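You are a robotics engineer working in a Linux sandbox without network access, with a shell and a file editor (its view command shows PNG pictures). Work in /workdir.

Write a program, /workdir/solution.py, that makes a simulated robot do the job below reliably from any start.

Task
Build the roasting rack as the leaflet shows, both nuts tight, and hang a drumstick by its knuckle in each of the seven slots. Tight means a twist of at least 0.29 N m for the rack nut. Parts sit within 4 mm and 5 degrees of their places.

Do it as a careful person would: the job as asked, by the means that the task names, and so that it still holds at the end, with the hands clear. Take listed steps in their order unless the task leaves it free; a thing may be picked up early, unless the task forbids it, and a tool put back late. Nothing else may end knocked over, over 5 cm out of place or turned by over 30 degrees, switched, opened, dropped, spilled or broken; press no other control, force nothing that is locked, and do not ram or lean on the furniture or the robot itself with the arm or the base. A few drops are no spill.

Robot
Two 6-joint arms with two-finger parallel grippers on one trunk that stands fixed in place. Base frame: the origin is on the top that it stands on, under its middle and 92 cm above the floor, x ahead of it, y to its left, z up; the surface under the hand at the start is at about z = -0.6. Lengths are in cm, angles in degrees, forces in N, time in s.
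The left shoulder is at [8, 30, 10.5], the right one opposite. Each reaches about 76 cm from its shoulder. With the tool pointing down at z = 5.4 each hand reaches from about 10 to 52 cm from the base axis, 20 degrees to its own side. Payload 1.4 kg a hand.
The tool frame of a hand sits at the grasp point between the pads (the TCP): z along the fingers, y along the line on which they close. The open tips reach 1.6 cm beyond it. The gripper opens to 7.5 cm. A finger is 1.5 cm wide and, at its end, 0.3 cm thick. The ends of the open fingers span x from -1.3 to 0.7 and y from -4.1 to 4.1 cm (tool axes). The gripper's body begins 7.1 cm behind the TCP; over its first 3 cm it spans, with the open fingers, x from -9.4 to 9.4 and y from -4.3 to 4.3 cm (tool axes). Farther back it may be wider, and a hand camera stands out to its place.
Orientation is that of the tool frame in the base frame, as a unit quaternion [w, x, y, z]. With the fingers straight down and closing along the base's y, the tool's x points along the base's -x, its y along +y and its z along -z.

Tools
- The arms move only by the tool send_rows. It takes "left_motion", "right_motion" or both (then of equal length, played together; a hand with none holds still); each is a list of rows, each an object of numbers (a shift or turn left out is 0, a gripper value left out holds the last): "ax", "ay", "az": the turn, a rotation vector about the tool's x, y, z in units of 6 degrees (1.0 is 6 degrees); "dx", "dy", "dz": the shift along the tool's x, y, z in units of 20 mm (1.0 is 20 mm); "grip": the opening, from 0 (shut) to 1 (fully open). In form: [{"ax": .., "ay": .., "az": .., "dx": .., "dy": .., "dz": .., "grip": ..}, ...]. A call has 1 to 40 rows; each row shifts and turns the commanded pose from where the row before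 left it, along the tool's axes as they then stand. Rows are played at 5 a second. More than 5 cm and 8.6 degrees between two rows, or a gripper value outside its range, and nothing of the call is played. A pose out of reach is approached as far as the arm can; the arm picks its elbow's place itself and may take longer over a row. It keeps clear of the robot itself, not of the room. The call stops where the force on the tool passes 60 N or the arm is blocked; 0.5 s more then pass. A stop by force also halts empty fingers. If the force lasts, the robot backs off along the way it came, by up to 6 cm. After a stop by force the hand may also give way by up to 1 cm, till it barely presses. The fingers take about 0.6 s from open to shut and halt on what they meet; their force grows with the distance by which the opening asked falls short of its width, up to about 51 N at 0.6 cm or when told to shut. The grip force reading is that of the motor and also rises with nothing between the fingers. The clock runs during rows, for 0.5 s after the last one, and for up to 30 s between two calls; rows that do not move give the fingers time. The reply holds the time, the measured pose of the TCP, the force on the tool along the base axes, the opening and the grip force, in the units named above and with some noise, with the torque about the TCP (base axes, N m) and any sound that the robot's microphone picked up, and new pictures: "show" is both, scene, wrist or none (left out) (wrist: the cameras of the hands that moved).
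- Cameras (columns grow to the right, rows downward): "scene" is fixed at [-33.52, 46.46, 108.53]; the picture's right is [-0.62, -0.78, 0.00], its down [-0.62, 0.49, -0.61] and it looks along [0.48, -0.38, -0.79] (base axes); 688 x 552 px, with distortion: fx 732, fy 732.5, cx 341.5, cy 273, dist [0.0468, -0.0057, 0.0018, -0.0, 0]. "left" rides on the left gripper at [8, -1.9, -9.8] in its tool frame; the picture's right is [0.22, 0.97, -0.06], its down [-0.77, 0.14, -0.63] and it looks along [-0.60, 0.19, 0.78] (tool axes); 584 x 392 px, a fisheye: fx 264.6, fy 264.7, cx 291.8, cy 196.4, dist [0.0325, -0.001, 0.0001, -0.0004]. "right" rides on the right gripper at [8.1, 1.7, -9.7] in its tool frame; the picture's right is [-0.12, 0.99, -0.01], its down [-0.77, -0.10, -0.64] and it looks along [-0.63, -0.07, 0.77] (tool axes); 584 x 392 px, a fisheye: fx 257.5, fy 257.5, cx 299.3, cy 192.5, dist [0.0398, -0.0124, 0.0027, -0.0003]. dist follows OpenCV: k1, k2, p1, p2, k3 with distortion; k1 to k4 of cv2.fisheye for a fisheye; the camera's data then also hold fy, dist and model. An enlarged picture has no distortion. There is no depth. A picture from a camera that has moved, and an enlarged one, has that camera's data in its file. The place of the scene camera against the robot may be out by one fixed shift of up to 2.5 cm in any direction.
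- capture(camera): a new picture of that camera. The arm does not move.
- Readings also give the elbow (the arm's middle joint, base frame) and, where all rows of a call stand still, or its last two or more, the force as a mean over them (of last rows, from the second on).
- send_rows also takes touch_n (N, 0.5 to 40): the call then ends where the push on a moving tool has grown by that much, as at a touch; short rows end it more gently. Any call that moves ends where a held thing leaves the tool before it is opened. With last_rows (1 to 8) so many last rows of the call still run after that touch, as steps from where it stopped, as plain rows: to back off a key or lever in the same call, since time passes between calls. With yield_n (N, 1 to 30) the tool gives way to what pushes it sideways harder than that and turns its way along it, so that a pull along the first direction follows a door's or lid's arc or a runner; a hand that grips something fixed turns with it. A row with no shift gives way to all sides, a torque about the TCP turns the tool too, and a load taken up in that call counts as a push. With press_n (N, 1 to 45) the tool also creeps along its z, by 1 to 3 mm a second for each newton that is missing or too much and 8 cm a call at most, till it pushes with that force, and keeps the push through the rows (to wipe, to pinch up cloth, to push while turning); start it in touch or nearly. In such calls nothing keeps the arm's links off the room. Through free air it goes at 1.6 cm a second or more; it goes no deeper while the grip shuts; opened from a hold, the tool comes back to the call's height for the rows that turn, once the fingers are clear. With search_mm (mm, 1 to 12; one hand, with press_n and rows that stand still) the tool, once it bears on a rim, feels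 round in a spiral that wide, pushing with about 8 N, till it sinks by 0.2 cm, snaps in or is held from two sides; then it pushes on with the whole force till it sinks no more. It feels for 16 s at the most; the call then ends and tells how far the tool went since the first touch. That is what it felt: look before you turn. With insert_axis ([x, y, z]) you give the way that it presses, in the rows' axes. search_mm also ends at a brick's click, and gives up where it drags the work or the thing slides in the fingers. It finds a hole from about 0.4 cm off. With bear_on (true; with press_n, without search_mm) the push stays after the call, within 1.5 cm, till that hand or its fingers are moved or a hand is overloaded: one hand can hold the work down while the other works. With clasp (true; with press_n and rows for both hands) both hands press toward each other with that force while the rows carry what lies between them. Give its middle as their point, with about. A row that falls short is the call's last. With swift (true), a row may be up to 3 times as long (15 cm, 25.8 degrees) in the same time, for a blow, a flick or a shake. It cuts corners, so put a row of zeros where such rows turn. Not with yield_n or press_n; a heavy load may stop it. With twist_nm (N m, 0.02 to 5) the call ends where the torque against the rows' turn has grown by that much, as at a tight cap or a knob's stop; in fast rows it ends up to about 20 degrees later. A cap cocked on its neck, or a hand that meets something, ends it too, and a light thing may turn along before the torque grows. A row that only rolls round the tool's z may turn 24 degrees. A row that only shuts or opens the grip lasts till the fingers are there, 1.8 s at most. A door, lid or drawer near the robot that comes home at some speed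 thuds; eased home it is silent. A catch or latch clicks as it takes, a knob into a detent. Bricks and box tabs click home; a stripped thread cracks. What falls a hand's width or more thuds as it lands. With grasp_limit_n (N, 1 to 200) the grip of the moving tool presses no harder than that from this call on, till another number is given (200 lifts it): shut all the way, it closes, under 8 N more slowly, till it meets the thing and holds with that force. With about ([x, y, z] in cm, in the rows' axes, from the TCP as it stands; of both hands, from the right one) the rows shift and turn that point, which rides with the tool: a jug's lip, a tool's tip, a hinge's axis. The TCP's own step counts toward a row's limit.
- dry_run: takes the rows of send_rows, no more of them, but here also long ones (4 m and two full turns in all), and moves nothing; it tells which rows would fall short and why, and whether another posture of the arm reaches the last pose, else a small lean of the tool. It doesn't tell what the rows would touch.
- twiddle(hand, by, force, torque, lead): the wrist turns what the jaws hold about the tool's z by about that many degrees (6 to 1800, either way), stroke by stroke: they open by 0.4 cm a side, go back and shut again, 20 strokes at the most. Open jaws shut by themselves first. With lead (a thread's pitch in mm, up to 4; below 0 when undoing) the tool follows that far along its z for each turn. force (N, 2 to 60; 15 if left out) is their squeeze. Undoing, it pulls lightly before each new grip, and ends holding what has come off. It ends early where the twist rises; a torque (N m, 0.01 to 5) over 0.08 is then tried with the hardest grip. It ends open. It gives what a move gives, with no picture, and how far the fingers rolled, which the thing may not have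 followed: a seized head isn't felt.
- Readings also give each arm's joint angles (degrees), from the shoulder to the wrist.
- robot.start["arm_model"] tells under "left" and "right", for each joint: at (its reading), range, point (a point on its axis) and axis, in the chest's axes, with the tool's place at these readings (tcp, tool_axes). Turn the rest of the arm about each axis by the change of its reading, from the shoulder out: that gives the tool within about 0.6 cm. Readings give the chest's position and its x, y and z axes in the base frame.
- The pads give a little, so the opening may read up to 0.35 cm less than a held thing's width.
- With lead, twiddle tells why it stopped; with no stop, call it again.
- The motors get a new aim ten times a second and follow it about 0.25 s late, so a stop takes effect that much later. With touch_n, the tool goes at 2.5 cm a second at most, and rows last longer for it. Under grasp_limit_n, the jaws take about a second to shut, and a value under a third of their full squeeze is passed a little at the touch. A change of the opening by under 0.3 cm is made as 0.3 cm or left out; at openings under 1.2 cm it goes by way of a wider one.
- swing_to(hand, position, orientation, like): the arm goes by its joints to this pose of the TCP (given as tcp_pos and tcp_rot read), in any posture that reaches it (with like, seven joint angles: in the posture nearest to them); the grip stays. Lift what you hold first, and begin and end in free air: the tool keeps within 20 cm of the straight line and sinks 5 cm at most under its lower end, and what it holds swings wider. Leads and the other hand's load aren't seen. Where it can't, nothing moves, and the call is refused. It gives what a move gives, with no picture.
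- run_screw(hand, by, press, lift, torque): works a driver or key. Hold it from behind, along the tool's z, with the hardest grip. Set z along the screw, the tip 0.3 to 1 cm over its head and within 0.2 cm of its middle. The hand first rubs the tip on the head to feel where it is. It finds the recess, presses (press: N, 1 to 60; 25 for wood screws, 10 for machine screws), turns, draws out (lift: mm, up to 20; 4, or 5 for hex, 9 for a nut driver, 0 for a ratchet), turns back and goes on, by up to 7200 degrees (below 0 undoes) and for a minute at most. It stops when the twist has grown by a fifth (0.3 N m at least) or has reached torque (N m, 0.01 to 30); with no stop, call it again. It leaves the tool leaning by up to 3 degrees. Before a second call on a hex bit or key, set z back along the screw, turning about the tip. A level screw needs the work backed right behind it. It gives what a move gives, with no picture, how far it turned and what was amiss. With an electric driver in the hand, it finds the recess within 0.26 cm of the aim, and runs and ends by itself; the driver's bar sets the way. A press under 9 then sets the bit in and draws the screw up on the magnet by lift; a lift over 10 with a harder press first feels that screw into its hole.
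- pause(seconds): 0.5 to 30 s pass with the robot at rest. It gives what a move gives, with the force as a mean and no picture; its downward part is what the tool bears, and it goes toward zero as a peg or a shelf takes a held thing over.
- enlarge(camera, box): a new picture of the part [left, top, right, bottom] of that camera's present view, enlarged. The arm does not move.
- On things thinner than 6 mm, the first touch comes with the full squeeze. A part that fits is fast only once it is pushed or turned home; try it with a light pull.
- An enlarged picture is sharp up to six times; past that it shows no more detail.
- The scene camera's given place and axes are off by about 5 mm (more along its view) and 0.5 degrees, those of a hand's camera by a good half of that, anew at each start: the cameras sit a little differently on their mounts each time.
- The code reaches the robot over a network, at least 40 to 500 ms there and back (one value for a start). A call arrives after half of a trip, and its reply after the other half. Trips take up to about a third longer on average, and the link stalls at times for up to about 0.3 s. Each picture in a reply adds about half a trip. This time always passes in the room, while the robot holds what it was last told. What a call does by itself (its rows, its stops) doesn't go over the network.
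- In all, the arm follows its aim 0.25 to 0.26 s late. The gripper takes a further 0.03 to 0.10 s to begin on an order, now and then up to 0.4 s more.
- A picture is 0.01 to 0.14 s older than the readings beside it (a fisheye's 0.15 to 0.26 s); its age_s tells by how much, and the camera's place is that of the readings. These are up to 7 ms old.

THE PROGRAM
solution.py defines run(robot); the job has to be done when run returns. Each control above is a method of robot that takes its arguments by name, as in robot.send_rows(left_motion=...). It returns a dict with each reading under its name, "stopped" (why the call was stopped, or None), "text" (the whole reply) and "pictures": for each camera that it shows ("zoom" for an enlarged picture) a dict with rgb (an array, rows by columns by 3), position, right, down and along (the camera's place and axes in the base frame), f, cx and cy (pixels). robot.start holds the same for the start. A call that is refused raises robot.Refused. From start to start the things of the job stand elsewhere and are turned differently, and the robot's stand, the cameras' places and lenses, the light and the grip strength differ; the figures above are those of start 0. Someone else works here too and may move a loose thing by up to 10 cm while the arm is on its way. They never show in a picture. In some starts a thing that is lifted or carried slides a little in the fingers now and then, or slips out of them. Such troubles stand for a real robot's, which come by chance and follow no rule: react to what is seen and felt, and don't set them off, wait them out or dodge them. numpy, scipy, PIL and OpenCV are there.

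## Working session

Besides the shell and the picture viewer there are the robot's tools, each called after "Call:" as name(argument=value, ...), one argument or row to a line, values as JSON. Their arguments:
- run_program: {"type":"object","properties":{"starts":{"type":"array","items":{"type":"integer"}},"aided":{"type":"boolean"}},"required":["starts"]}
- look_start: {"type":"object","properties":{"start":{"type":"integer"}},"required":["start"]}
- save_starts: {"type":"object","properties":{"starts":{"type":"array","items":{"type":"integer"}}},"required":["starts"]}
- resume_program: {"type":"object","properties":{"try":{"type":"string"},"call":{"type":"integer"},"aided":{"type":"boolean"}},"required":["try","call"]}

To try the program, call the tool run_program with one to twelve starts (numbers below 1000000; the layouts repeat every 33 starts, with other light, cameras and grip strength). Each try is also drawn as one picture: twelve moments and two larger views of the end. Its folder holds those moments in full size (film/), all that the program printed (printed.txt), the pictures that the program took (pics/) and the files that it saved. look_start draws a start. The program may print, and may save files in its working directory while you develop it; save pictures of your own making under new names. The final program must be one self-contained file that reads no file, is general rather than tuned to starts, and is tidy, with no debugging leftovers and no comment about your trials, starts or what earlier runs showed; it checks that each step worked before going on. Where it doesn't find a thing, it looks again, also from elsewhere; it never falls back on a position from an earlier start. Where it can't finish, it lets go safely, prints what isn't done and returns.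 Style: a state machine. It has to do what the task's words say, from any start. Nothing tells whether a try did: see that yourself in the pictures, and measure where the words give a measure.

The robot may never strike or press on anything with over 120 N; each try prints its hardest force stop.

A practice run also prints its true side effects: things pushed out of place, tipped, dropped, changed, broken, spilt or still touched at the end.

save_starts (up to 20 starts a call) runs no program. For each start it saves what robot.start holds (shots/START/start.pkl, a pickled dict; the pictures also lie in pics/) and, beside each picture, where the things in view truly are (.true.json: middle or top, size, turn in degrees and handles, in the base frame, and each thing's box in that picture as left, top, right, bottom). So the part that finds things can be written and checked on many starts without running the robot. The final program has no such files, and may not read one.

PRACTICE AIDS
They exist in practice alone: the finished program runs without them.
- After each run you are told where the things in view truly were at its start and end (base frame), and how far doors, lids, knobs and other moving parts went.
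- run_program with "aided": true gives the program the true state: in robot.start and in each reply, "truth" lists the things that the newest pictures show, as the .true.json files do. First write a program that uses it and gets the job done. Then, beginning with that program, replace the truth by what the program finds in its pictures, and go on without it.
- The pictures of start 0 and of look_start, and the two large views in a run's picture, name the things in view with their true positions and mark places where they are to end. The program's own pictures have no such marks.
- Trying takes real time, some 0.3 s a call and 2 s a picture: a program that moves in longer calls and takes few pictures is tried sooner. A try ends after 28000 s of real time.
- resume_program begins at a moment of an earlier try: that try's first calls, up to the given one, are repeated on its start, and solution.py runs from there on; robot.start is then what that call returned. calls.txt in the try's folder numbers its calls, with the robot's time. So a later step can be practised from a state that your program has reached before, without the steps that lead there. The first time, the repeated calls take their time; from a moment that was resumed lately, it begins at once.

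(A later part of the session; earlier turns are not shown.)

```bash
cd /workdir && cat src/arm.py src/plan.py
```

```text
# --------------------------------------------------------------------- arms
class Trouble(Exception):
    """A step did not go as planned."""


FULL_OPENING = 7.5
FRICTION = np.array([0.15, 0.55, 0.52, 0.35, 0.3, 0.27])
FINGER_BALLS = np.array([(x, y, z, r) for y, z, r, xs in (
    (0.15, 1.2, 0.4, (-0.6, 0.3)), (0.45, 0, 0.55, (-1.3, 0.2)), (0.85, -1.5, 0.9, (-2.7, -1.4, -0.1)),
    (1.4, -3.3, 1.4, (-4.4, -2.5, -0.6)), (1.8, -5.3, 1.8, (-7, -4, -1))) for x in xs])
HAND_BALLS = np.array([(*p, 1.9) for p in ring(3.3, 7, (-4.4, 0, -8))] + [(-4.4, 0, z, 3.3) for z in (-10, -14, -18)])
N_HAND_BALLS = 2 * len(FINGER_BALLS) + len(HAND_BALLS) + 3
LINK_BALLS = {1: np.array([(0, 0, z, 4.5) for z in (17, 24)]),
              2: np.array([(x, 0, 5.5, 4.2) for x in (2, 8, 14, 20, 24.5)]),
              3: np.array([(0, 0, -6, 4.5), (4, 0, -6, 4.0), (-4, 0, -6, 4.0)])}
WIDE = (0, -0.85), 1.1


def dangle(tool, hold):
    """The pose into which a drumstick swings when its knuckle is held lightly."""
    y, knuckle = tool[..., :3, 1], (tool @ hold @ (0, 0, KNUCKLE_MIDDLE, 1))[..., :3]
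    x = unit(np.cross(y, Z))
    return pose(np.stack([x, y, np.cross(x, y)], -1), knuckle - KNUCKLE_MIDDLE * np.cross(x, y))


class Arm:
    """One arm. Its joint angles are those of the motors; its poses are the true ones."""

    def __init__(self, robot, hand, calibration):
        self.robot, self.hand, self.calibration = robot, hand, calibration
        self.lens, self.reply = robot.start["pictures"][hand], robot.start
        self.aim = self.sent = self.q
        self.span, self.squeeze, self.sag, self.play = FULL_OPENING, 200, np.zeros(6), np.zeros(6)
        self.load = self.hold = self.grasped = self.lift = self.wide = None
        self.rest, self.idle_twists = np.array([0.0, -20, 84, 86, 0, 0]), [0.06]

    @property
    def q(self):
        return inverse(self.hand, read_pose(self.reply, self.hand))

    @property
    def opening(self):
        return self.reply[self.hand + "_opening"]

    @property
    def grip_force(self):
        return self.reply[self.hand + "_finger_force"]

    @property
    def force(self):
        return np.array(self.reply.get(self.hand + "_mean force") or self.reply[self.hand + "_wrist_force"])

    @property
    def torque(self):
        return np.array(self.reply[self.hand + "_ft_torque"])

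    def tool(self, q=None):
        """The tool's pose at these angles, or where it stands."""
        q = self.q if q is None else q
        true = q + self.calibration.offset(self.hand, q) + self.play
        return shifted(forward(self.hand, true), self.calibration.stand(self.hand))

    def angles(self, poses):
        q = inverse(self.hand, shifted(poses, -self.calibration.stand(self.hand))) - self.play
        return q - self.calibration.offset(self.hand, q - self.calibration.offset(self.hand, q))

    def nearest(self, poses, give=15):
        """Joint angles along poses; at a joint's limit the tool keeps its place and turns by up to so many degrees."""
        def misfit(q, target):
            off = inv(target) @ self.tool(q)
            return np.r_[60 * off[:3, 3], turn_of(off) * (1.4, 1, 1)]

        path = np.vstack([self.aim, self.angles(poses)])
        for k in np.nonzero(slack(path[1:]) < 0)[0]:
            guess = np.clip(path[k + 1] if slack(path[k + 1]) > -30 else path[k], LOW, HIGH)
            fit = optimize.least_squares(misfit, guess, bounds=(LOW, HIGH), args=(poses[k],), ftol=1e-3, max_nfev=25)
            if norm(fit.fun) > give:
                raise Trouble("a pose is out of reach")
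            path[k + 1] = fit.x
        return path[1:]

    def balls(self, q, span=None):
        """Centres and radii of balls over the fingers (tips first), hand and links; with no span given also over the load."""
        load = self.load if span is None else None
        finger = FINGER_BALLS + (0, (max(self.span, self.opening) if span is None else span) / 2, 0, 0)
        eye = self.calibration.camera(self.hand)[:3, 3]
        hand = [np.stack([finger, finger * (1, -1, 1, 1)], 1).reshape(-1, 4), HAND_BALLS,
                np.c_[np.linspace(eye + (0.8, 0, -0.7), (2, 0, -12.5), 3), [1.6, 1.4, 1.4]]]
        if load:
            hand.append(np.c_[apply(self.hold, load.balls[:, :3]), load.balls[:, 3]])
        frames, groups = chain(self.hand, q + self.calibration.offset(self.hand, q)), {6: np.vstack(hand), **LINK_BALLS}
        centres = [g[:, :3] @ frames[k][..., :3, :3].swapaxes(-1, -2) + frames[k][..., None, :3, 3] for k, g in groups.items()]
        radii = [g[:, 3] for g in groups.values()]
        if load and load.kind == "drumstick":
            hanging = dangle(frames[6], self.hold)
            centres.append(load.balls[:, :3] @ hanging[..., :3, :3].swapaxes(-1, -2) + hanging[..., None, :3, 3])
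            radii.append(load.balls[:, 3])
        return np.concatenate(centres, -2) + self.calibration.stand(self.hand), np.concatenate(radii)

    def send(self, path, span=None, lead=0.0, swift=False):
        """Play a row for each of these joint angles, led by so many degrees; the first row sets the fingers' span."""
        orders = np.vstack([self.sent, np.clip(path + self.sag + lead, LOW - 1.5, HIGH + 1.5)])
        poses, longest = forward(self.hand, orders), np.array([4.8, 8.3]) * (3 if swift else 1)
        poses = np.concatenate([poses[:1]] + [line(a, b, *longest) for a, b in zip(poses, poses[1:])])
        steps = inv(poses[:-1]) @ poses[1:]
        rows = [dict(zip(("ax", "ay", "az", "dx", "dy", "dz"), map(float, r)))
                for r in np.c_[turn_of(steps) / 6, steps[:, :3, 3] / 2]]
        if span is not None:
            self.span, rows[0]["grip"] = span, float(np.clip(span / FULL_OPENING, 0, 1))
        self.wide = None
        for first in range(0, len(rows), 40):
            self.reply = self.robot.send_rows(swift=swift, grasp_limit_n=self.squeeze,
                                              **{self.hand + "_motion": rows[first:first + 40]})
            why = self.reply["stopped"] or "out of reach" in self.reply["text"] and "the arm fell short"
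            if why:
                self.start_afresh()
                raise Trouble(why)
        self.aim, self.sent = np.array(path[-1]), orders[-1]

    def start_afresh(self):
        """After a call that ended early, make the pose that is read the one from which the next rows start."""
        self.aim = self.sent = self.q
        with contextlib.suppress(self.robot.Refused):
            self.reply = self.robot.swing_to(hand=self.hand, position=self.reply[self.hand + "_tcp_pos"],
                                             orientation=self.reply[self.hand + "_tcp_rot"])

    def wait(self, rows=2):
        self.send([self.aim] * rows, lead=self.sent - self.aim - self.sag)

    def grip(self, span, squeeze=200):
        self.squeeze = squeeze
        self.send([self.aim], span, self.sent - self.aim - self.sag)

    def sweep(self, way):
        """Go through joint angles, starting and ending each stretch softly."""
        corners, path, speed = np.vstack([self.aim, way]), [], 2.5 if self.load else 4.0
        for a, b in zip(corners, corners[1:]):
            poses = forward(self.hand, np.linspace(a, b, 9))
            steps = inv(poses[:-1]) @ poses[1:]
            length = np.maximum(norm(steps[:, :3, 3]), norm(turn_of(steps)) / 1.8).sum()
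            pace = np.minimum(np.arange(1, math.ceil(length / speed) + 3), 3.0)
            pace = np.cumsum(np.minimum(pace, pace[::-1]))
            path.append(a + np.outer(pace / pace[-1], b - a))
        self.play = np.zeros(6)
        self.send(np.vstack(path))

    def follow(self, poses, swift=False, give=15):
        """Go through poses, each joint led by what its friction holds it back."""
        path = self.nearest(np.asarray(poses), give)
        moved = path - np.vstack([[self.q] * 3, path])[:-3]
        self.send(path, lead=FRICTION * np.tanh(moved / 0.15), swift=swift)

    def slide(self, target, step=1.0, give=15):
        self.follow(line(self.tool(self.aim), target, step), give=give)

    def circle(self, centre, radius):
        self.follow(shifted(centre, ring(radius, 10, 0)[np.arange(12) % 10]))

    def creep(self, target, points=(0, 0, 0), within=0.08, tries=4):
        """Work against sag and friction until the readings put these points of the tool on the target."""
        for _ in range(tries):
            if norm((apply(self.tool(), points) - apply(target, points)) * (1, 1, 0.6)).max() < within:
                break
            self.follow([target])
            self.sag = np.clip(self.sag + 0.4 * (self.aim - self.q), -1, 1)

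    def picture(self, centre, half):
        reply = self.robot.enlarge(camera=self.hand, box=zoom_box(self.lens, centre, half))
        return self.calibration.view(reply["pictures"]["zoom"], self.hand, self.opening)

    def glance(self):
        """A wide picture from where the hand stands; it also tells the joints' play."""
        if self.wide is None:
            self.wide = self.picture(*WIDE)
            self.calibration.locate(self.wide)
            self.play = self.wide.play
        return self.wide

    def look(self, points, margin=1.0):
        """A picture that is enlarged on these points."""
        wide = self.glance()
        seen = apply(inv(wide.T), np.reshape(points, (-1, 3)))
        depth = np.maximum(seen[:, 2:], 0.45 * norm(seen)[:, None])
        lo, hi = ((seen[:, :2] - margin) / depth).min(0), ((seen[:, :2] + margin) / depth).max(0)
        hi[1] = max(hi[1], 2 * WIDE[0][1] - lo[1])
        view = self.picture((lo + hi) / 2, np.clip((hi - lo).max() / 2, 0.25, 1.4))
        self.calibration.place(view, wide.play)
        view.doubt = wide.doubt
        return view


# ------------------------------------------------------------------- grasps
TIP, PAD_MIDDLE, PAD_HALF = 1.6, -0.15, 0.85
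WIDTHS = {"post": POST_WIDTH, "rail": SLOT_PITCH - 2 * SLOT_HALF, "nut": 2 * NUT_RADIUS, "drumstick": 2 * KNUCKLE_RADIUS}
SPANS = {"post": 4.0, "rail": 5.25, "nut": 4.6, "drumstick": 4.2}
HANGING_PLACE, HANGING_WAY, HANGING_LAG = 1.85, ((3.3, 1.4), (2.1, 1.2), (0, 0.5), (0, 4)), 12

HOPELESS = -5
Plan = collections.namedtuple("Plan", "merit arm part grasp goal")


def leaning(yaw, lean, spot, depth):
    """Tool poses that lean from straight down, the camera's side sinking, with the spot so deep between the tips."""
    R = turn(Z, yaw) @ turn(Y, -np.asarray(lean, float)) @ DOWN
    return pose(R, spot - R[..., 0] * PAD_MIDDLE - R[..., 2] * (TIP - np.asarray(depth)[..., None]))


def lean_of(up):
    """The lean at which this direction of the tool points upward."""
    return math.degrees(math.atan2(-up[0], -up[2]))


def tip_depth(height, lean):
    """How deep a spot at this height over a floor can lie between tips that lean so far."""
    return (height - PAD_HALF * abs(np.sin(np.radians(lean)))) / np.cos(np.radians(lean))


def nut_grasps(yaw, lean, scale):
    return leaning(yaw, lean, Z * 1.15 * scale, tip_depth(1.15 * scale - 0.2, lean))


def lowest_tip(tools):
    return (tools[..., 2, :] @ np.transpose([(PAD_MIDDLE + side * PAD_HALF, 0, TIP, 1) for side in (-1, 1)])).min(-1)


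def underside(part, T):
    return (T[..., 2, :3] @ part.balls[:, :3].T - part.balls[:, 3]).min(-1) + T[..., 2, 3]


def footing(part):
    """The point of the floor under a resting part's middle."""
    return np.r_[part.points().mean(0)[:2], underside(part, part.T)]


def spun(part, R, places):
    """Poses in which a part, tilted like R and turned any way round, rests with its middle on one of these places."""
    poses = pose(turn(Z, range(0, 360, 30)) @ R) @ pose(p=-part.balls[:, :3].mean(0))
    return np.concatenate([shifted(poses, place - np.outer(underside(part, poses), Z)) for place in places])


def across(drumstick, along, side, lean, roll):
    """Tool poses that close across a lying drumstick, so far along it."""
    T, depth = drumstick.T, tip_depth(1.05 * drumstick.scale - abs(roll) / 50, lean)
    spots = apply(T, np.outer(along, drumstick.scale * Z))
    return pose(turn(T[:3, 2], roll), spots) @ leaning(heading(np.outer(side, T[:3, 2])), lean, np.zeros(3), depth)


def grasps(part, T):
    """Tool poses, in the frame of a part that rests at T, by which it can be carried, and what speaks against each."""
    s, floor = part.scale, underside(part, T)
    if part.kind == "post":
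        yaw, lean, height = combinations(range(0, 360, 90), (-110, -90, *range(-50, 61, 10), 90, 110), (4, 7.5, 10.5, 12.3))
        picks = T @ leaning(yaw, lean, np.outer(height, Z * s), 1.4)
        against = abs(lean - 10) / 300 + np.where(abs(lean) > 60, 0.5, 99 * (height < 10))
    elif part.kind == "drumstick":
        along, side, lean, roll = combinations((-2.2, -3.3), (1, -1), range(-50, 51, 10), range(-24, 25, 8))
        picks, against = across(part, along, side, lean, roll), abs(lean) / 200 + abs(roll) / 100
    elif part.kind == "nut":
        yaw, lean = combinations(range(0, 360, 30), range(-180, 180, 10))
        picks = T @ leaning(yaw, lean, Z * 1.15 * s, 0.9)
        against = abs(picks[:, 2, 1]) + abs(picks[:, 2, 0]) / 4
    else:
        yaw, lean, tab = combinations((90, -90), range(0, 51, 10), (-1, 0, 1))
        spots = np.c_[tab * SLOT_PITCH / 2, np.where(tab, 2.35, -2.35), np.full(len(tab), -RAIL_THICKNESS / 2)]
        picks, raised = T @ leaning(yaw, lean, spots * s, tip_depth(1.1 * s, lean)), T[2, 3] > 1.5
        floor, against = floor * (not raised), 0.1 * abs(tab) + (abs(lean - 25) / 200 if raised else lean / 5)
    return inv(T) @ shifted(picks, np.outer(np.maximum(floor + 0.08 - lowest_tip(picks), 0), Z)), against


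def before(part, picks):
    """Where the hand stands just before it closes in."""
    return shifted(picks, -6 * picks[..., :3, 2] if part.kind == "post" else 4.5 * Z)


def merit_of(comfort):
    """A grasp with little room counts as much worse, and one with none as hopeless."""
    return comfort - 3 * np.maximum(0.25 - comfort, 0) - 9 * (comfort <= 0)


def pick_comfort(room, arm, part, picks):
    return room.comfort(arm, [picks, before(part, picks)], SPANS[part.kind] * part.scale, [part])


def plan_carry(room, arm, part, goals, rise, start=None, worth=0.0):
    """The grasp and the index of the goal that suit best for setting a part down from so far above."""
    start = part.T if start is None else start
    if arm.load:
        holds, against, comfort = inv(arm.hold)[None], np.zeros(1), np.ones(1)
    else:
        holds, against = grasps(part, start)
        holds, against = holds[against < 9], against[against < 9]
        comfort = pick_comfort(room, arm, part, start @ holds)
    comfort = np.repeat(comfort[:, None], len(goals), 1)
    live = np.nonzero(comfort > 0)
    ends = goals[live[1]] @ holds[live[0]]
    comfort[live] = np.minimum(comfort[live], room.comfort(arm, [ends, shifted(ends, rise * Z)], WIDTHS[part.kind] + 1, [part]))
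    merit = merit_of(comfort) + worth - (against + room.whim(part, len(holds)))[:, None]
    k, goal = np.unravel_index(merit.argmax(), merit.shape)
    return Plan(merit.max(), arm, part, holds[k], goal)


def stroke(room, arm, nut, seat, grasp):
    """The widest range of turns about a nut's axis, highest first, that the arm can make with this grasp."""
    yaws, run, best = np.arange(0, -720, -10), [], []
    poses = seat @ pose(turn(Z, yaws[:36])) @ grasp
    comfort = room.comfort(arm, [shifted(poses, Z * rise) for rise in (0.3, 1.0)], SPANS["nut"], [nut])
    for yaw, free in zip(yaws, np.tile(comfort > 0.15, 2)):
        run = run + [yaw] if free else []
        best = max(best, run, key=len)
    return (best[0], best[-1]) if best else (0, 0)


def plan_nut(room, arm, nut, seat, lean):
    """How an arm would take a nut with this lean; the goal is the grasp and the stroke with which it would turn it."""
    grasp, turns = nut_grasps(0, lean, nut.scale), pose(turn(Z, np.arange(0, 360, 15)))
    comfort, (high, low) = pick_comfort(room, arm, nut, nut.T @ turns @ grasp), stroke(room, arm, nut, seat, grasp)
    comfort += bool(arm.load) * 99 + 0.1 * np.maximum(np.minimum(np.roll(comfort, 2), np.roll(comfort, -2)), 0)
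    merit = merit_of(min(comfort.max(), 0.6, (high - low - 40) / 100)) + min(high - low, 170) / 170 - abs(lean - 15) / 100
    return Plan(merit + room.whim(nut) - 99 * (nut.T[2, 2] < 0.5 and not arm.load), arm, nut, turns[comfort.argmax()] @ grasp, (grasp, high, low))


def knuckle_spot(rail, slot, out, up):
    """Where a knuckle's middle is, so far out of its slot and above the rail."""
    return rail.at(slot[0], slot[1] * (HANGING_PLACE + out), KNUCKLE_MIDDLE + up)[:3, 3]


def hanging_ways(room, arm, rail, slot, skip=()):
    """Yaws and leans with which the hand can bring a knuckle into a slot, and the merit of each."""
    yaw, lean = combinations(np.arange(0, 360, 15), range(-20, 46, 5))
    poses = [leaning(yaw + heading(rail.T[:3, 1]), lean, knuckle_spot(rail, slot, *step), 0.8) for step in HANGING_WAY]
    merit = merit_of(np.minimum(room.comfort(arm, poses, 3.4, skip), 0.6)) - 0.2 * abs(np.sin(np.radians(yaw)))
    return yaw + heading(rail.T[:3, 1]), lean, merit - abs(lean - 12) / 200


def knuckle_picks(room, arm, part):
    """Tool poses that take a lying drumstick, the leans at which it will then hang straight, and the merit of each."""
    side, lean, roll = combinations((1, -1), range(-30, 41, 10), (0, -8, 8))
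    picks = across(part, KNUCKLE_MIDDLE, side, lean, roll)
    merit = merit_of(np.minimum(pick_comfort(room, arm, part, picks), 0.6)) - abs(lean) / 200 - abs(roll) / 25
    return picks, lean + side * HANGING_LAG, merit + room.whim(part, len(merit))


def plan_drumsticks(room, rail, slots):
    """Share the loose drumsticks out among the free slots; gives the plans for the first open row."""
    loose = room.loose("drumstick")
    picks = {(arm, part): knuckle_picks(room, arm, part) for arm in room.arms for part in loose}
    ways = {(arm, slot): hanging_ways(room, arm, rail, slot) for arm in room.arms for slot in slots}

    def plan(arm, part, slot):
        (poses, straight, here), (_, leans, there) = picks[arm, part], ways[arm, slot]
        merit = here + (there - abs(straight[:, None] - leans) / 80).max(1)
        return Plan(merit.max(), arm, part, inv(part.T) @ poses[merit.argmax()], slot)

    table = [[max((plan(arm, part, slot) for arm in room.arms), key=lambda p: p.merit) for slot in slots] for part in loose]
    urgency = [1.1 if slot[1] == slots[0][1] else 1 for slot in slots]
    pairs = zip(*optimize.linear_sum_assignment(np.multiply([[p.merit for p in row] for row in table], urgency), maximize=True))
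    return [table[i][j] for i, j in pairs if slots[j][1] == slots[0][1]]
```

```bash
cd /workdir && cat src/room.py src/fit.py
```

```text
# ----------------------------------------------------------------- the room
BOARD, UNKNOWN_HEIGHT, ELBOW_ROOM, CUPBOARD_FRONT, CUPBOARD_HEIGHT = 0.8, 23, 13, 34, 49
SPACE = np.array([(-30, -95, 0), (80, 75, 60)])
TIP_ALLOWANCE = np.repeat([1.3, 0.9, 0.5], [4, 4, 6])
# Rounded boxes that cover each part: centre, half sizes, rounding.
SOLIDS = {
    "tray": [solid for side in (-1, 1) for solid in (
        ((0, side * (TRAY_HALF[1] - 0.3), TRAY_RIM / 2), (TRAY_HALF[0] - 0.3, 0, TRAY_RIM / 2 - 0.3), 0.3),
        ((side * (TRAY_HALF[0] - 0.3), 0, TRAY_RIM / 2), (0, TRAY_HALF[1] - 0.3, TRAY_RIM / 2 - 0.3), 0.3),
        ((side * SOCKET_X, 0, SOCKET_TOP / 2), (0.75, 0.75, SOCKET_TOP / 2 - 0.3), 0.3))],
    "post": [((0, 0, 7.4), (0, 0, 6.9), 0.7)],
    "rail": [((0, 0, -RAIL_THICKNESS / 2), (*RAIL_HALF - 0.15, 0), 0.15)],
    "nut": [((0, 0, 0.9), (0.35, 0.35, 0), 0.9)],
    "drumstick": [((0, 0, 0.4), (0, 0, 0), 1.1), ((0, 0, -2.5), (0, 0, 1.5), 0.7), ((0, 0, -7.2), (0, 0, 1.3), 1.95)],
}
TWIST_NEEDED, TWIST_AIM = 0.29, 0.4
SHOWN_IN_RACK = {"post": "standing post", "drumstick": "knuckle"}


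class Part:
    """A piece of the kit or a drumstick. Its home is where it was first taken from, its seat its place in the rack, if any."""

    def __init__(self, kind, T, scale):
        self.kind, self.T, self.scale, self.home = kind, T, scale, None
        self.seat, self.failures, self.shifts, self.turns, self.twists = None, 0, 0, 0, []
        self.balls = scale * np.array([
            (*p, r) for c, half, r in SOLIDS[kind]
            for p in c + np.transpose(combinations(*[np.linspace(-h, h, 1 + math.ceil(h)) for h in half]))])

    def tight(self):
        """Whether a nut has taken enough twist; the more strokes have slipped on it, the less reserve is asked."""
        return max(self.twists, default=0) > np.interp(len(self.twists), (1, 7), (TWIST_AIM, TWIST_NEEDED))

    def at(self, *point):
        """The frame at a point of the part, given in nominal sizes."""
        return self.T @ pose(p=np.array(point) * self.scale)

    def points(self):
        return apply(self.T, self.balls[:, :3])

    def outline(self):
        return OUTLINES[self.kind if self.seat is None else SHOWN_IN_RACK.get(self.kind, self.kind)]

    def corners(self):
        return apply(self.T, self.outline()[:, :3] * self.scale)

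    def solids(self):
        return [(self.at(*c), np.array(half) * self.scale, r * self.scale) for c, half, r in SOLIDS[self.kind]]


def distance(solid, points):
    T, half, rounding = solid
    d = abs((points - T[:3, 3]) @ T[:3, :3]) - half
    return norm(np.maximum(d, 0)) + np.minimum(d.max(-1), 0) - rounding


class Room:
    """What the arms have to keep clear of, and ways between it."""

    def __init__(self, arms):
        self.arms, self.parts, self.random = arms, [], np.random.default_rng(0)
        self.tall, self.worked, self.field = 0, np.array([foot(hand) - X * x for hand in SIDE for x in (0, 30)]), None

    def all(self, kind):
        return [p for p in self.parts if p.kind == kind]

    def loose(self, kind):
        return [p for p in self.all(kind) if p.seat is None]

    def fitted(self, kind):
        return [p for p in self.all(kind) if p.seat is not None]

    def other(self, arm):
        return self.arms[arm is self.arms[0]]

    def whim(self, part, shape=None):
        """Chance terms for the merits of plans, so that a part with which things went wrong is tried in other ways."""
        return self.random.normal(0, 0.12 * min(part.failures, 4), shape)

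    def chart(self, views):
        heights = ndimage.maximum_filter(relief(views, grid(*SPACE, 0.4, 0)), 9)
        self.tall = sample(np.float32(heights + 2 * (heights > 0)), (grid(*SPACE, 1.0, 0) - SPACE[0])[..., :2] / 0.4)

    def fence(self):
        """Map the distance to tall things, to the robot's mast and feet, and to the unknown beyond the parts' area."""
        self.worked = np.vstack([self.worked] + [p.points() for p in self.parts])
        floor, sides = grid(*SPACE, 1.0, 0), spatial.ConvexHull(self.worked[:, :2]).equations
        beyond, x, y = (floor[..., :2] @ sides[:, :2].T + sides[:, 2]).max(-1), floor[..., 0], floor[..., 1]
        mast, feet = np.hypot(x + 3, y), np.hypot(x - foot("left")[0], abs(y) - foot("left")[1])
        heights = np.max([self.tall * (beyond > 1), UNKNOWN_HEIGHT * (beyond > ELBOW_ROOM), 99 * (mast < 6.3), 8 * (mast < 8),
                          15 * (feet < 6), 99 * (y > self.worked[:, 1].max() + ELBOW_ROOM - 2)], 0)
        z = np.arange(SPACE[1, 2])
        free = (z >= heights[..., None]) & ((z < CUPBOARD_HEIGHT) | (x < CUPBOARD_FRONT)[..., None])
        self.field = np.float32(ndimage.distance_transform_edt(free).swapaxes(0, 1))

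    def to_surroundings(self, centres, radii):
        return ndimage.map_coordinates(self.field, np.moveaxis(centres - SPACE[0], -1, 0), order=1, mode="nearest") - radii

    def to_parts(self, centres, radii, skip):
        """The gap, up to 5 cm, between each of these balls and the parts."""
        gaps = np.full(centres.shape[:-1], 5.0)
        for solid in [s for p in self.parts if p not in skip for s in p.solids()]:
            reach = abs(solid[0][:3, :3]) @ solid[1] + solid[2] + 5 + radii[:, None]
            near = np.nonzero((abs(centres - solid[0][:3, 3]) < reach).all(-1))
            gaps[near] = np.minimum(gaps[near], distance(solid, centres[near]) - radii[near[-1]])
        return gaps

    def overlap(self, part, T):
        return -self.to_parts(apply(T, part.balls[:, :3]), part.balls[:, 3], [part]).min()

    def vacant(self, part, poses, skip=()):
        """Those of these poses in which there is room for a part."""
        centres, radii = np.array([apply(T, part.balls[:, :3]) for T in poses]), part.balls[:, 3]
        return poses[np.minimum(self.to_parts(centres, radii, [part, *skip]), self.to_surroundings(centres, radii)).min(1) > 0.7]

    def gaps(self, arm, q, span=None, skip=()):
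        """Gaps by row of joint angles, kind of obstacle and ball of the arm; the other arm counts as being at rest."""
        centres, radii = arm.balls(q, span)
        frames, (others, sizes) = chain(arm.hand, q), self.other(arm).balls(self.other(arm).rest, FULL_OPENING)
        beside = (centres - frames[1][:, None, :3, 3]) @ frames[1][:, :3, :3]
        beside[..., 2] -= np.clip(beside[..., 2], 0, UPPER)
        wrist_out = ((frames[5] - frames[0])[:, :3, 3] * frames[0][:, :3, 0]).sum(1)
        apart = (spatial.distance.cdist(centres.reshape(-1, 3), others) - sizes).min(1).reshape(len(q), -1)
        return np.stack([self.to_parts(centres, radii, [arm.load, *skip]), self.to_surroundings(centres, radii),
                         centres[..., 2] - BOARD - radii, apart - radii - 1,
                         np.where(np.arange(len(radii)) < N_HAND_BALLS, norm(beside) - radii - 6, wrist_out[:, None] - 2)], 1)

    def clearance(self, arm, q):
        return self.gaps(arm, q).min((1, 2))

    def comfort(self, arm, stages, span, skip):
        """From 0 (barely) to 1 (easily), or below 0: how well the arm can take each choice of pose in all its stages."""
        angles = [arm.angles(poses) for poses in stages]
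        comfort = np.minimum(np.min([slack(q) for q in angles], 0) / 12, 1)
        for q in angles:
            live = comfort > 0
            if live.any():
                gaps = self.gaps(arm, q[live], span, skip).min(1)
                gaps[:, :len(TIP_ALLOWANCE)] += TIP_ALLOWANCE
                comfort[live] = np.minimum(comfort[live], gaps.min(1) / 1.5)
        return comfort

    def roomy(self, arm, poses):
        """Joint angles for those of these poses that lie in free air, and their indices."""
        q = arm.angles(poses)
        k = np.nonzero(slack(q) > 2)[0]
        k = k[self.clearance(arm, q[k]) > 2.5] if len(k) else k
        return q[k], k

    def route(self, arm, goal):
        """Joint angles that lead to the goal through free air; near its ends the way may be as tight as they are."""
        ends = np.array([arm.aim, goal])
        room, trees = self.gaps(arm, ends).min(2), ([ends[:1]], [ends[1:]])

        def allowed(q, margin):
            needed = (room - 0.3 + 0.05 * margin * effort(q[:, None], ends)[..., None]).min(1)
            return (self.gaps(arm, q).min(2) > np.minimum(needed, margin)).all(1)

        def free(a, b, margin):
            q = np.linspace(a, b, 3 + int(effort(a, b)))
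            return allowed(q[::5], margin).all() and allowed(q, margin).all()

        def shortened(way, margin):
            k = next(k for k in range(len(way) - 1, 0, -1) if k == 1 or free(way[0], way[k], margin))
            return [way[k]] + (shortened(way[k:], margin) if k < len(way) - 1 else [])

        if free(*ends, 2):
            return [goal]
        for spread, margin in ((6, 2), (12, 2), (25, 2), (45, 2), (6, 1), (12, 1), (25, 1), (45, 1)):
            aside = self.random.normal(0, spread, (400, 6)) * (1, 1, 1, 0.5, 0.5, 1)
            aside[:, 3] -= aside[:, 1] + aside[:, 2]
            vias = ends[0] + np.clip(self.random.uniform(-0.3, 1.3, (400, 1)), 0, 1) * (goal - ends[0]) + aside
            vias = np.clip(vias, LOW + 2, HIGH - 2)
            vias = vias[allowed(vias, margin + 0.5)][:80]
            for via in vias[np.argsort(effort(vias[:, None], ends).sum(1))]:
                ways = []
                for tree in trees:
                    way = min(tree, key=lambda w: effort(w[-1], via))
                    if free(way[-1], via, margin):
                        ways.append(np.vstack([way, via]))
                        tree.append(ways[-1])
                if len(ways) == 2:
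                    return shortened(np.vstack([ways[0], ways[1][-2::-1]]), margin)
        raise Trouble("there is no free way")

    def viewpoints(self, arm, target, side, reach):
        """Joint angles from which the camera sees the target from about that side and distance, with their faults."""
        n = 1200
        sides = unit(unit(side) + self.random.normal(0, 0.25, (n, 3)))
        eyes = target + sides * reach * self.random.uniform(0.85, 1.4, (n, 1))
        rays = unit(np.c_[self.random.uniform(-0.3, 0.3, n), self.random.uniform(-0.75, -0.45, n), np.ones(n)])
        aimed = turn(unit(np.cross(sides, rays)), np.degrees(np.arccos(-(rays * sides).sum(1))))
        cameras = pose(turn(sides, self.random.uniform(0, 360, n)) @ aimed, eyes)
        q, k = self.roomy(arm, cameras @ inv(arm.calibration.camera(arm.hand)))
        faults = norm(eyes[k] - target - unit(side) * reach) + 0.03 * norm(q - arm.aim) + 10 * bool(arm.load)
        return [(fault, arm, angles) for fault, angles in zip(faults, q)]


# ------------------------------------------------------------------- shapes
# Nominal sizes; all parts share one scale, which is measured. Origins: the middle of the tray's, a post's and a
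# nut's bottom, of the rail's top, and of the underside of a drumstick's knuckle. In the finished rack z is up.
TRAY_HALF, TRAY_FLOOR, TRAY_RIM = np.array([14.6, 7.0]), 0.4, 2.0
SOCKET_X, SOCKET_TOP, SOCKET_FLOOR = 12.1, 3.0, 0.45
POST_WIDTH, POST_SHOULDER, POST_LENGTH = 1.17, 13.5, 15.0
RAIL_HALF, RAIL_THICKNESS, SLOT_PITCH, SLOT_HALF, SLOT_END = np.array([13.5, 3.0]), 0.3, 5.8, 0.8, 0.9
NUT_RADIUS, NUT_HEIGHT = 1.3, 1.8
KNUCKLE_RADIUS, KNUCKLE_MIDDLE = 1.12, 0.62
DRUMSTICK_PROFILE = ((-10.4, 0), (-10.28, 0.55), (-9.8, 1.3), (-8.88, 1.8), (-7.5, 1.96), (-5.9, 1.78), (-4.1, 1.28),
                     (-2.55, 0.78), (-1.4, 0.6), (-0.7, 0.58), (0, 0.68), (0.2, 1.08), (0.6, 1.13), (1.05, 1.03),
                     (1.22, 0.7), (1.27, 0))
SLOTS = [(SLOT_PITCH * (k - 1.5), -1) for k in range(4)] + [(SLOT_PITCH * (k - 1), 1) for k in range(3)]
# How a part's colour differs from what lies beside it, where that is known.
ANY, BRIGHTER, REDDER = (0, 0, 0), (1, 0, 0), (0, 0.4, 0.25)


def edges(a, b, first, second, sharp, cue):
    """Rows of short edge pieces: both ends, the faces' normals right and left, whether it is a crease, its cue."""
    a, b, first, second = np.broadcast_arrays(a, b, first, second)
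    rows = []
    for p, q, m, n in zip(a, b, first, second):
        cuts = np.linspace(p, q, 1 + math.ceil(norm(q - p) / 0.7))
        rows += [np.r_[u, v, m, n, sharp, cue] for u, v in zip(cuts, cuts[1:])]
    return np.reshape(rows, (-1, 16))


def ring(radius, sides, centre):
    return turn(Z, (np.arange(sides) + 0.5) * 360 / sides) @ X * radius + centre


def rim(corners, cue=ANY):
    """Edges round a level face that lies to the left of the corners' way."""
    return edges(corners, np.roll(corners, -1, 0), Z, Z, 1, cue)


def lathe(profile, sides, creases=(), cue=ANY):
    """Edges of a turned body, from heights and radii that run from its bottom to its top."""
    rings = [ring(r, sides, Z * z) for z, r in profile]
    faces = [unit(np.cross(np.roll(a + b, -1, 0) - a - b, b - a)) for a, b in zip(rings, rings[1:])]
    along = [edges(a, b, n, np.roll(n, 1, 0), sides == 4, cue) for a, b, n in zip(rings, rings[1:], faces) if abs(n[0, 2]) < 0.95]
    around = [edges(rings[k], np.roll(rings[k], -1, 0), faces[k - 1], faces[k], k in creases, cue) for k in range(1, len(faces))]
    return np.vstack(along + around)


def rail_corners():
    corners = []
    for side in (-1, 1):
        notches = [(x + dx * SLOT_HALF, y) for x, s in SLOTS if s == side
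                   for dx, y in ((-1, RAIL_HALF[1]), (-1, SLOT_END), (1, SLOT_END), (1, RAIL_HALF[1]))]
        corners += [(-side * x, side * y, 0) for x, y in [RAIL_HALF * (-1, 1), *notches, RAIL_HALF]]
    return np.array(corners)


DIAGONAL = math.sqrt(0.5)
STUD_PROFILE = ((POST_SHOULDER + RAIL_THICKNESS, 0.3), (POST_LENGTH - 0.15, 0.3), (POST_LENGTH, 0.2), (POST_LENGTH, 0))
BAR = lathe([(z, r * POST_WIDTH * DIAGONAL) for z, r in ((0, 0), (0, 1), (POST_SHOULDER, 1), (POST_SHOULDER, 0))], 4, (1, 2))
SOCKET = np.vstack([rim(ring(width * DIAGONAL, 4, Z * SOCKET_TOP)[::way], BRIGHTER) for width, way in ((2.1, 1), (1.3, -1))])
OUTLINES = {
    "tray": np.vstack([SOCKET + np.r_[[x, 0, 0] * 2, np.zeros(10)] for x in (-SOCKET_X, SOCKET_X)]),
    "post": np.vstack([np.repeat(BAR, np.where(BAR[:, 2] == BAR[:, 5], 4, 1), 0), lathe(STUD_PROFILE, 12, (2,))]),
    "rail": np.vstack([rim(rail_corners())] + [rim(ring(0.43, 10, X * x)[::-1]) for x in (-SOCKET_X, SOCKET_X)]),
    "nut": lathe(((0.48, 0), (0.48, 1.27), (NUT_HEIGHT - 0.2, 1.27), (NUT_HEIGHT, 1.16), (NUT_HEIGHT, 0)), 20, (3,)),
    "drumstick": np.vstack([lathe(DRUMSTICK_PROFILE[:9], 24, cue=REDDER), lathe(DRUMSTICK_PROFILE[8:], 16)]),
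}
OUTLINES["knuckle"] = np.repeat(lathe(DRUMSTICK_PROFILE[10:], 16), 2, 0)
OUTLINES["stud"] = np.repeat(lathe(STUD_PROFILE, 12, (2,)), 2, 0)
OUTLINES["standing post"] = OUTLINES["post"][OUTLINES["post"][:, 2] > SOCKET_TOP]
OUTLINES["frame"] = np.vstack([OUTLINES["tray"]] + [OUTLINES["standing post"] + np.r_[[x, 0, SOCKET_FLOOR] * 2, np.zeros(10)]
                                                    for x in (-SOCKET_X, SOCKET_X)])


def facing_edges(outline, scale, eye):
    """The pieces of an outline that show from a point: their ends, in the part's frame like the point, and their cues."""
    ends = outline[:, :6].reshape(-1, 2, 3) * scale
    sight = eye - ends.mean(1)
    first, second = (sight * outline[:, 6:9]).sum(1) > 0, (sight * outline[:, 9:12]).sum(1) > 0
    keep = (first != second) | (first & (outline[:, 12] > 0))
    keep &= norm(np.cross(unit(sight), unit(ends[:, 1] - ends[:, 0]))) > 0.3
    return np.where(second[:, None, None], ends, ends[:, ::-1])[keep], outline[keep, 13:]


def visible_edges(outline, T, scale, view):
    ends, cues = facing_edges(outline, scale, apply(inv(T), view.eye))
    shown = view.shows(apply(T, ends)).all(1)
    return ends[shown], cues[shown]


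def edge_strength(slopes, along, cue):
    """From 0 to 1: how clearly these colour slopes make an edge that runs in the given direction."""
    u, v = along[..., :1], along[..., 1:]
    across, lengthwise = slopes[..., :3] * v - slopes[..., 3:] * u, slopes[..., :3] * u + slopes[..., 3:] * v
    contrast = np.maximum(np.where(cue.any(-1), (across * cue).sum(-1) - abs((lengthwise * cue).sum(-1)),
                                   norm(across) - 1.5 * norm(lengthwise)), 0)
    return contrast / (contrast + 0.06)


class Fit:
    """A part's pose, found by laying its outline on the edges in some views.

    The spread says how far it may lie from the guess: three shifts and three turns in the given frame.
    The support is the share of the outline that lies on an edge."""

    def __init__(self, outline, views, guess, scale, frame, spread, scale_spread=0.0):
        self.outline, self.views, self.guess, self.frame = outline, views, guess, frame
        self.first_scale, self.spread = scale, np.maximum(np.r_[spread, scale_spread], 1e-5)
        self.T, self.scale, self.support, self.merit, self.pieces = guess, scale, 0.0, -1.0, 0
        for start in self.candidates():
            self.refine(start)

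    def placed(self, x):
        return self.frame @ pose(turn(x[..., 3:6]), x[..., :3]) @ inv(self.frame) @ self.guess

    def candidates(self):
        """The guess, and the best few of many poses around it."""
        x = np.random.default_rng(0).uniform(-2, 2, (1500, 7)) * self.spread * (1, 1, 1, 1, 1, 1, 0)
        poses, score = self.placed(x), np.zeros(len(x))
        levers = norm(np.cross(apply(inv(self.frame) @ self.guess, self.outline[:, :3])[:, None], np.eye(3))).mean(0)
        reach = self.spread[:6] * np.r_[1, 1, 1, np.radians(levers)]
        coarse = float(np.clip(np.sort(reach)[-3:].mean() / 3, 0.04, 0.25))
        for view in self.views:
            ends, cue = visible_edges(self.outline, self.guess, self.scale, view)
            if len(ends):
                every = 1 + len(ends) // 80
                uv = view.project(np.einsum("mij,nkj->mnki", poses[:, :3, :3], ends[::every]) + poses[:, None, None, :3, 3])
                slopes = view.slopes(uv.mean(2), coarse * np.median(view.magnification(apply(self.guess, ends))))
                score += edge_strength(slopes, unit(uv[:, :, 1] - uv[:, :, 0]), cue[::every]).sum(1) * every
        chosen = [np.zeros(7)]
        for k in np.argsort(-score)[:60]:
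            if len(chosen) < 5 and min(norm((x[k] - c)[:6] / self.spread[:6] * reach) for c in chosen) > 2 * coarse:
                chosen.append(x[k])
        return chosen

    def matches(self, view, x, reach):
        """For each visible piece: how far off the nearest edge is, how clear it is, and how the piece moves with x."""
        T, scale = self.placed(x), self.first_scale * (1 + x[6])
        ends, cue = visible_edges(self.outline, T, scale, view)
        middle, uv = ends.mean(1), view.project(apply(T, ends))
        size, along = view.magnification(apply(T, middle)), unit(uv[:, 1] - uv[:, 0])
        if not len(ends):
            return np.zeros(0), np.zeros(0), np.zeros(0), np.zeros((0, 9))
        across, grain = along[:, ::-1] * (1, -1), 0.02 + 0.7 / size
        offsets = np.linspace(-1, 1, 21) * (reach + 2 * grain)[:, None]
        spots = uv[:, :1] + (uv[:, 1:] - uv[:, :1]) * np.linspace(0.15, 0.85, 4)[:, None]
        spots = spots[:, None] + (offsets * size[:, None])[..., None, None] * across[:, None, None]
        strength = edge_strength(view.slopes(spots, np.median(size) * (reach / 10 + 0.01)).mean(2), along[:, None], cue[:, None])
        peaks = strength[:, 1:-1] * (strength[:, 1:-1] >= np.maximum(strength[:, :-2], strength[:, 2:]))
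        n, k = np.arange(len(ends)), 1 + (peaks * np.exp(-np.linspace(-0.9, 0.9, 19) ** 2)).argmax(1)
        before, top, after = strength[n, k - 1], strength[n, k], strength[n, k + 1]
        between = np.clip(0.5 * (before - after) / np.minimum(before + after - 2 * top, -1e-9), -0.5, 0.5)
        nudges = np.diag([1e-3] * 3 + [1e-2] * 3 + [1e-4])
        moved = [view.project(apply(P, middle * (1 + d[6]))) for P, d in zip(self.placed(x + nudges), nudges)]
        J = ((moved - view.project(apply(T, middle))) * across).sum(-1).T / np.diag(nudges) / size[:, None]
        return offsets[n, k] + between * (offsets[:, 1] - offsets[:, 0]), peaks[n, k - 1], grain, np.c_[J, across]

    def refine(self, start):
        """Draw the outline onto the edges, each view being allowed a small shift; keep the result if it is the best."""
        apart = any(norm(v.eye - self.views[0].eye) > 0.1 for v in self.views)
        spread = np.r_[self.spread, np.repeat([v.doubt if apart else 1e-4 for v in self.views], 2)]
        x = np.r_[start, np.zeros(2 * len(self.views))]
        for reach in (0.35, 0.25, 0.15, 0.08, 0.04, 0.02):
            H, g, agreement = np.diag(spread ** -2.0), -x / spread ** 2, []
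            for k, view in enumerate(self.views):
                own = np.r_[:7, 7 + 2 * k, 8 + 2 * k]
                off, clarity, grain, J = self.matches(view, x[:7], reach + norm(x[own[7:]]))
                off = off - J[:, 7:] @ x[own[7:]]
                agreement.append(clarity / (1 + (off / (1.5 * grain + reach / 2)) ** 2) ** 2)
                weighted = J.T * agreement[-1] / (1.5 * grain) ** 2
                H[np.ix_(own, own)] += weighted @ J
                g[own] += weighted @ off
            x += np.linalg.solve(H, g)
        agreement = np.concatenate(agreement)
        merit = (agreement.sum() - 0.1 * ((x / spread) ** 2).sum()) / (len(agreement) + 5)
        if merit > self.merit and len(agreement):
            self.T, self.scale, self.merit = self.placed(x[:7]), self.first_scale * (1 + x[6]), merit
            self.support, self.pieces = float((agreement > 0.2).mean()), len(agreement)


def refit(outline, views, guess, scale, frame, spread, wider=4):
    """A fit near the guess or, where that is clearly better, so many times farther from it."""
    near = Fit(outline, views, guess, scale, frame, spread)
    if near.support > 0.85:
        return near
    far = Fit(outline, views, guess, scale, frame, np.multiply(spread, wider))
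    far = Fit(outline, views, far.T, scale, frame, spread)
    return far if far.support > near.support + 0.1 else near
```

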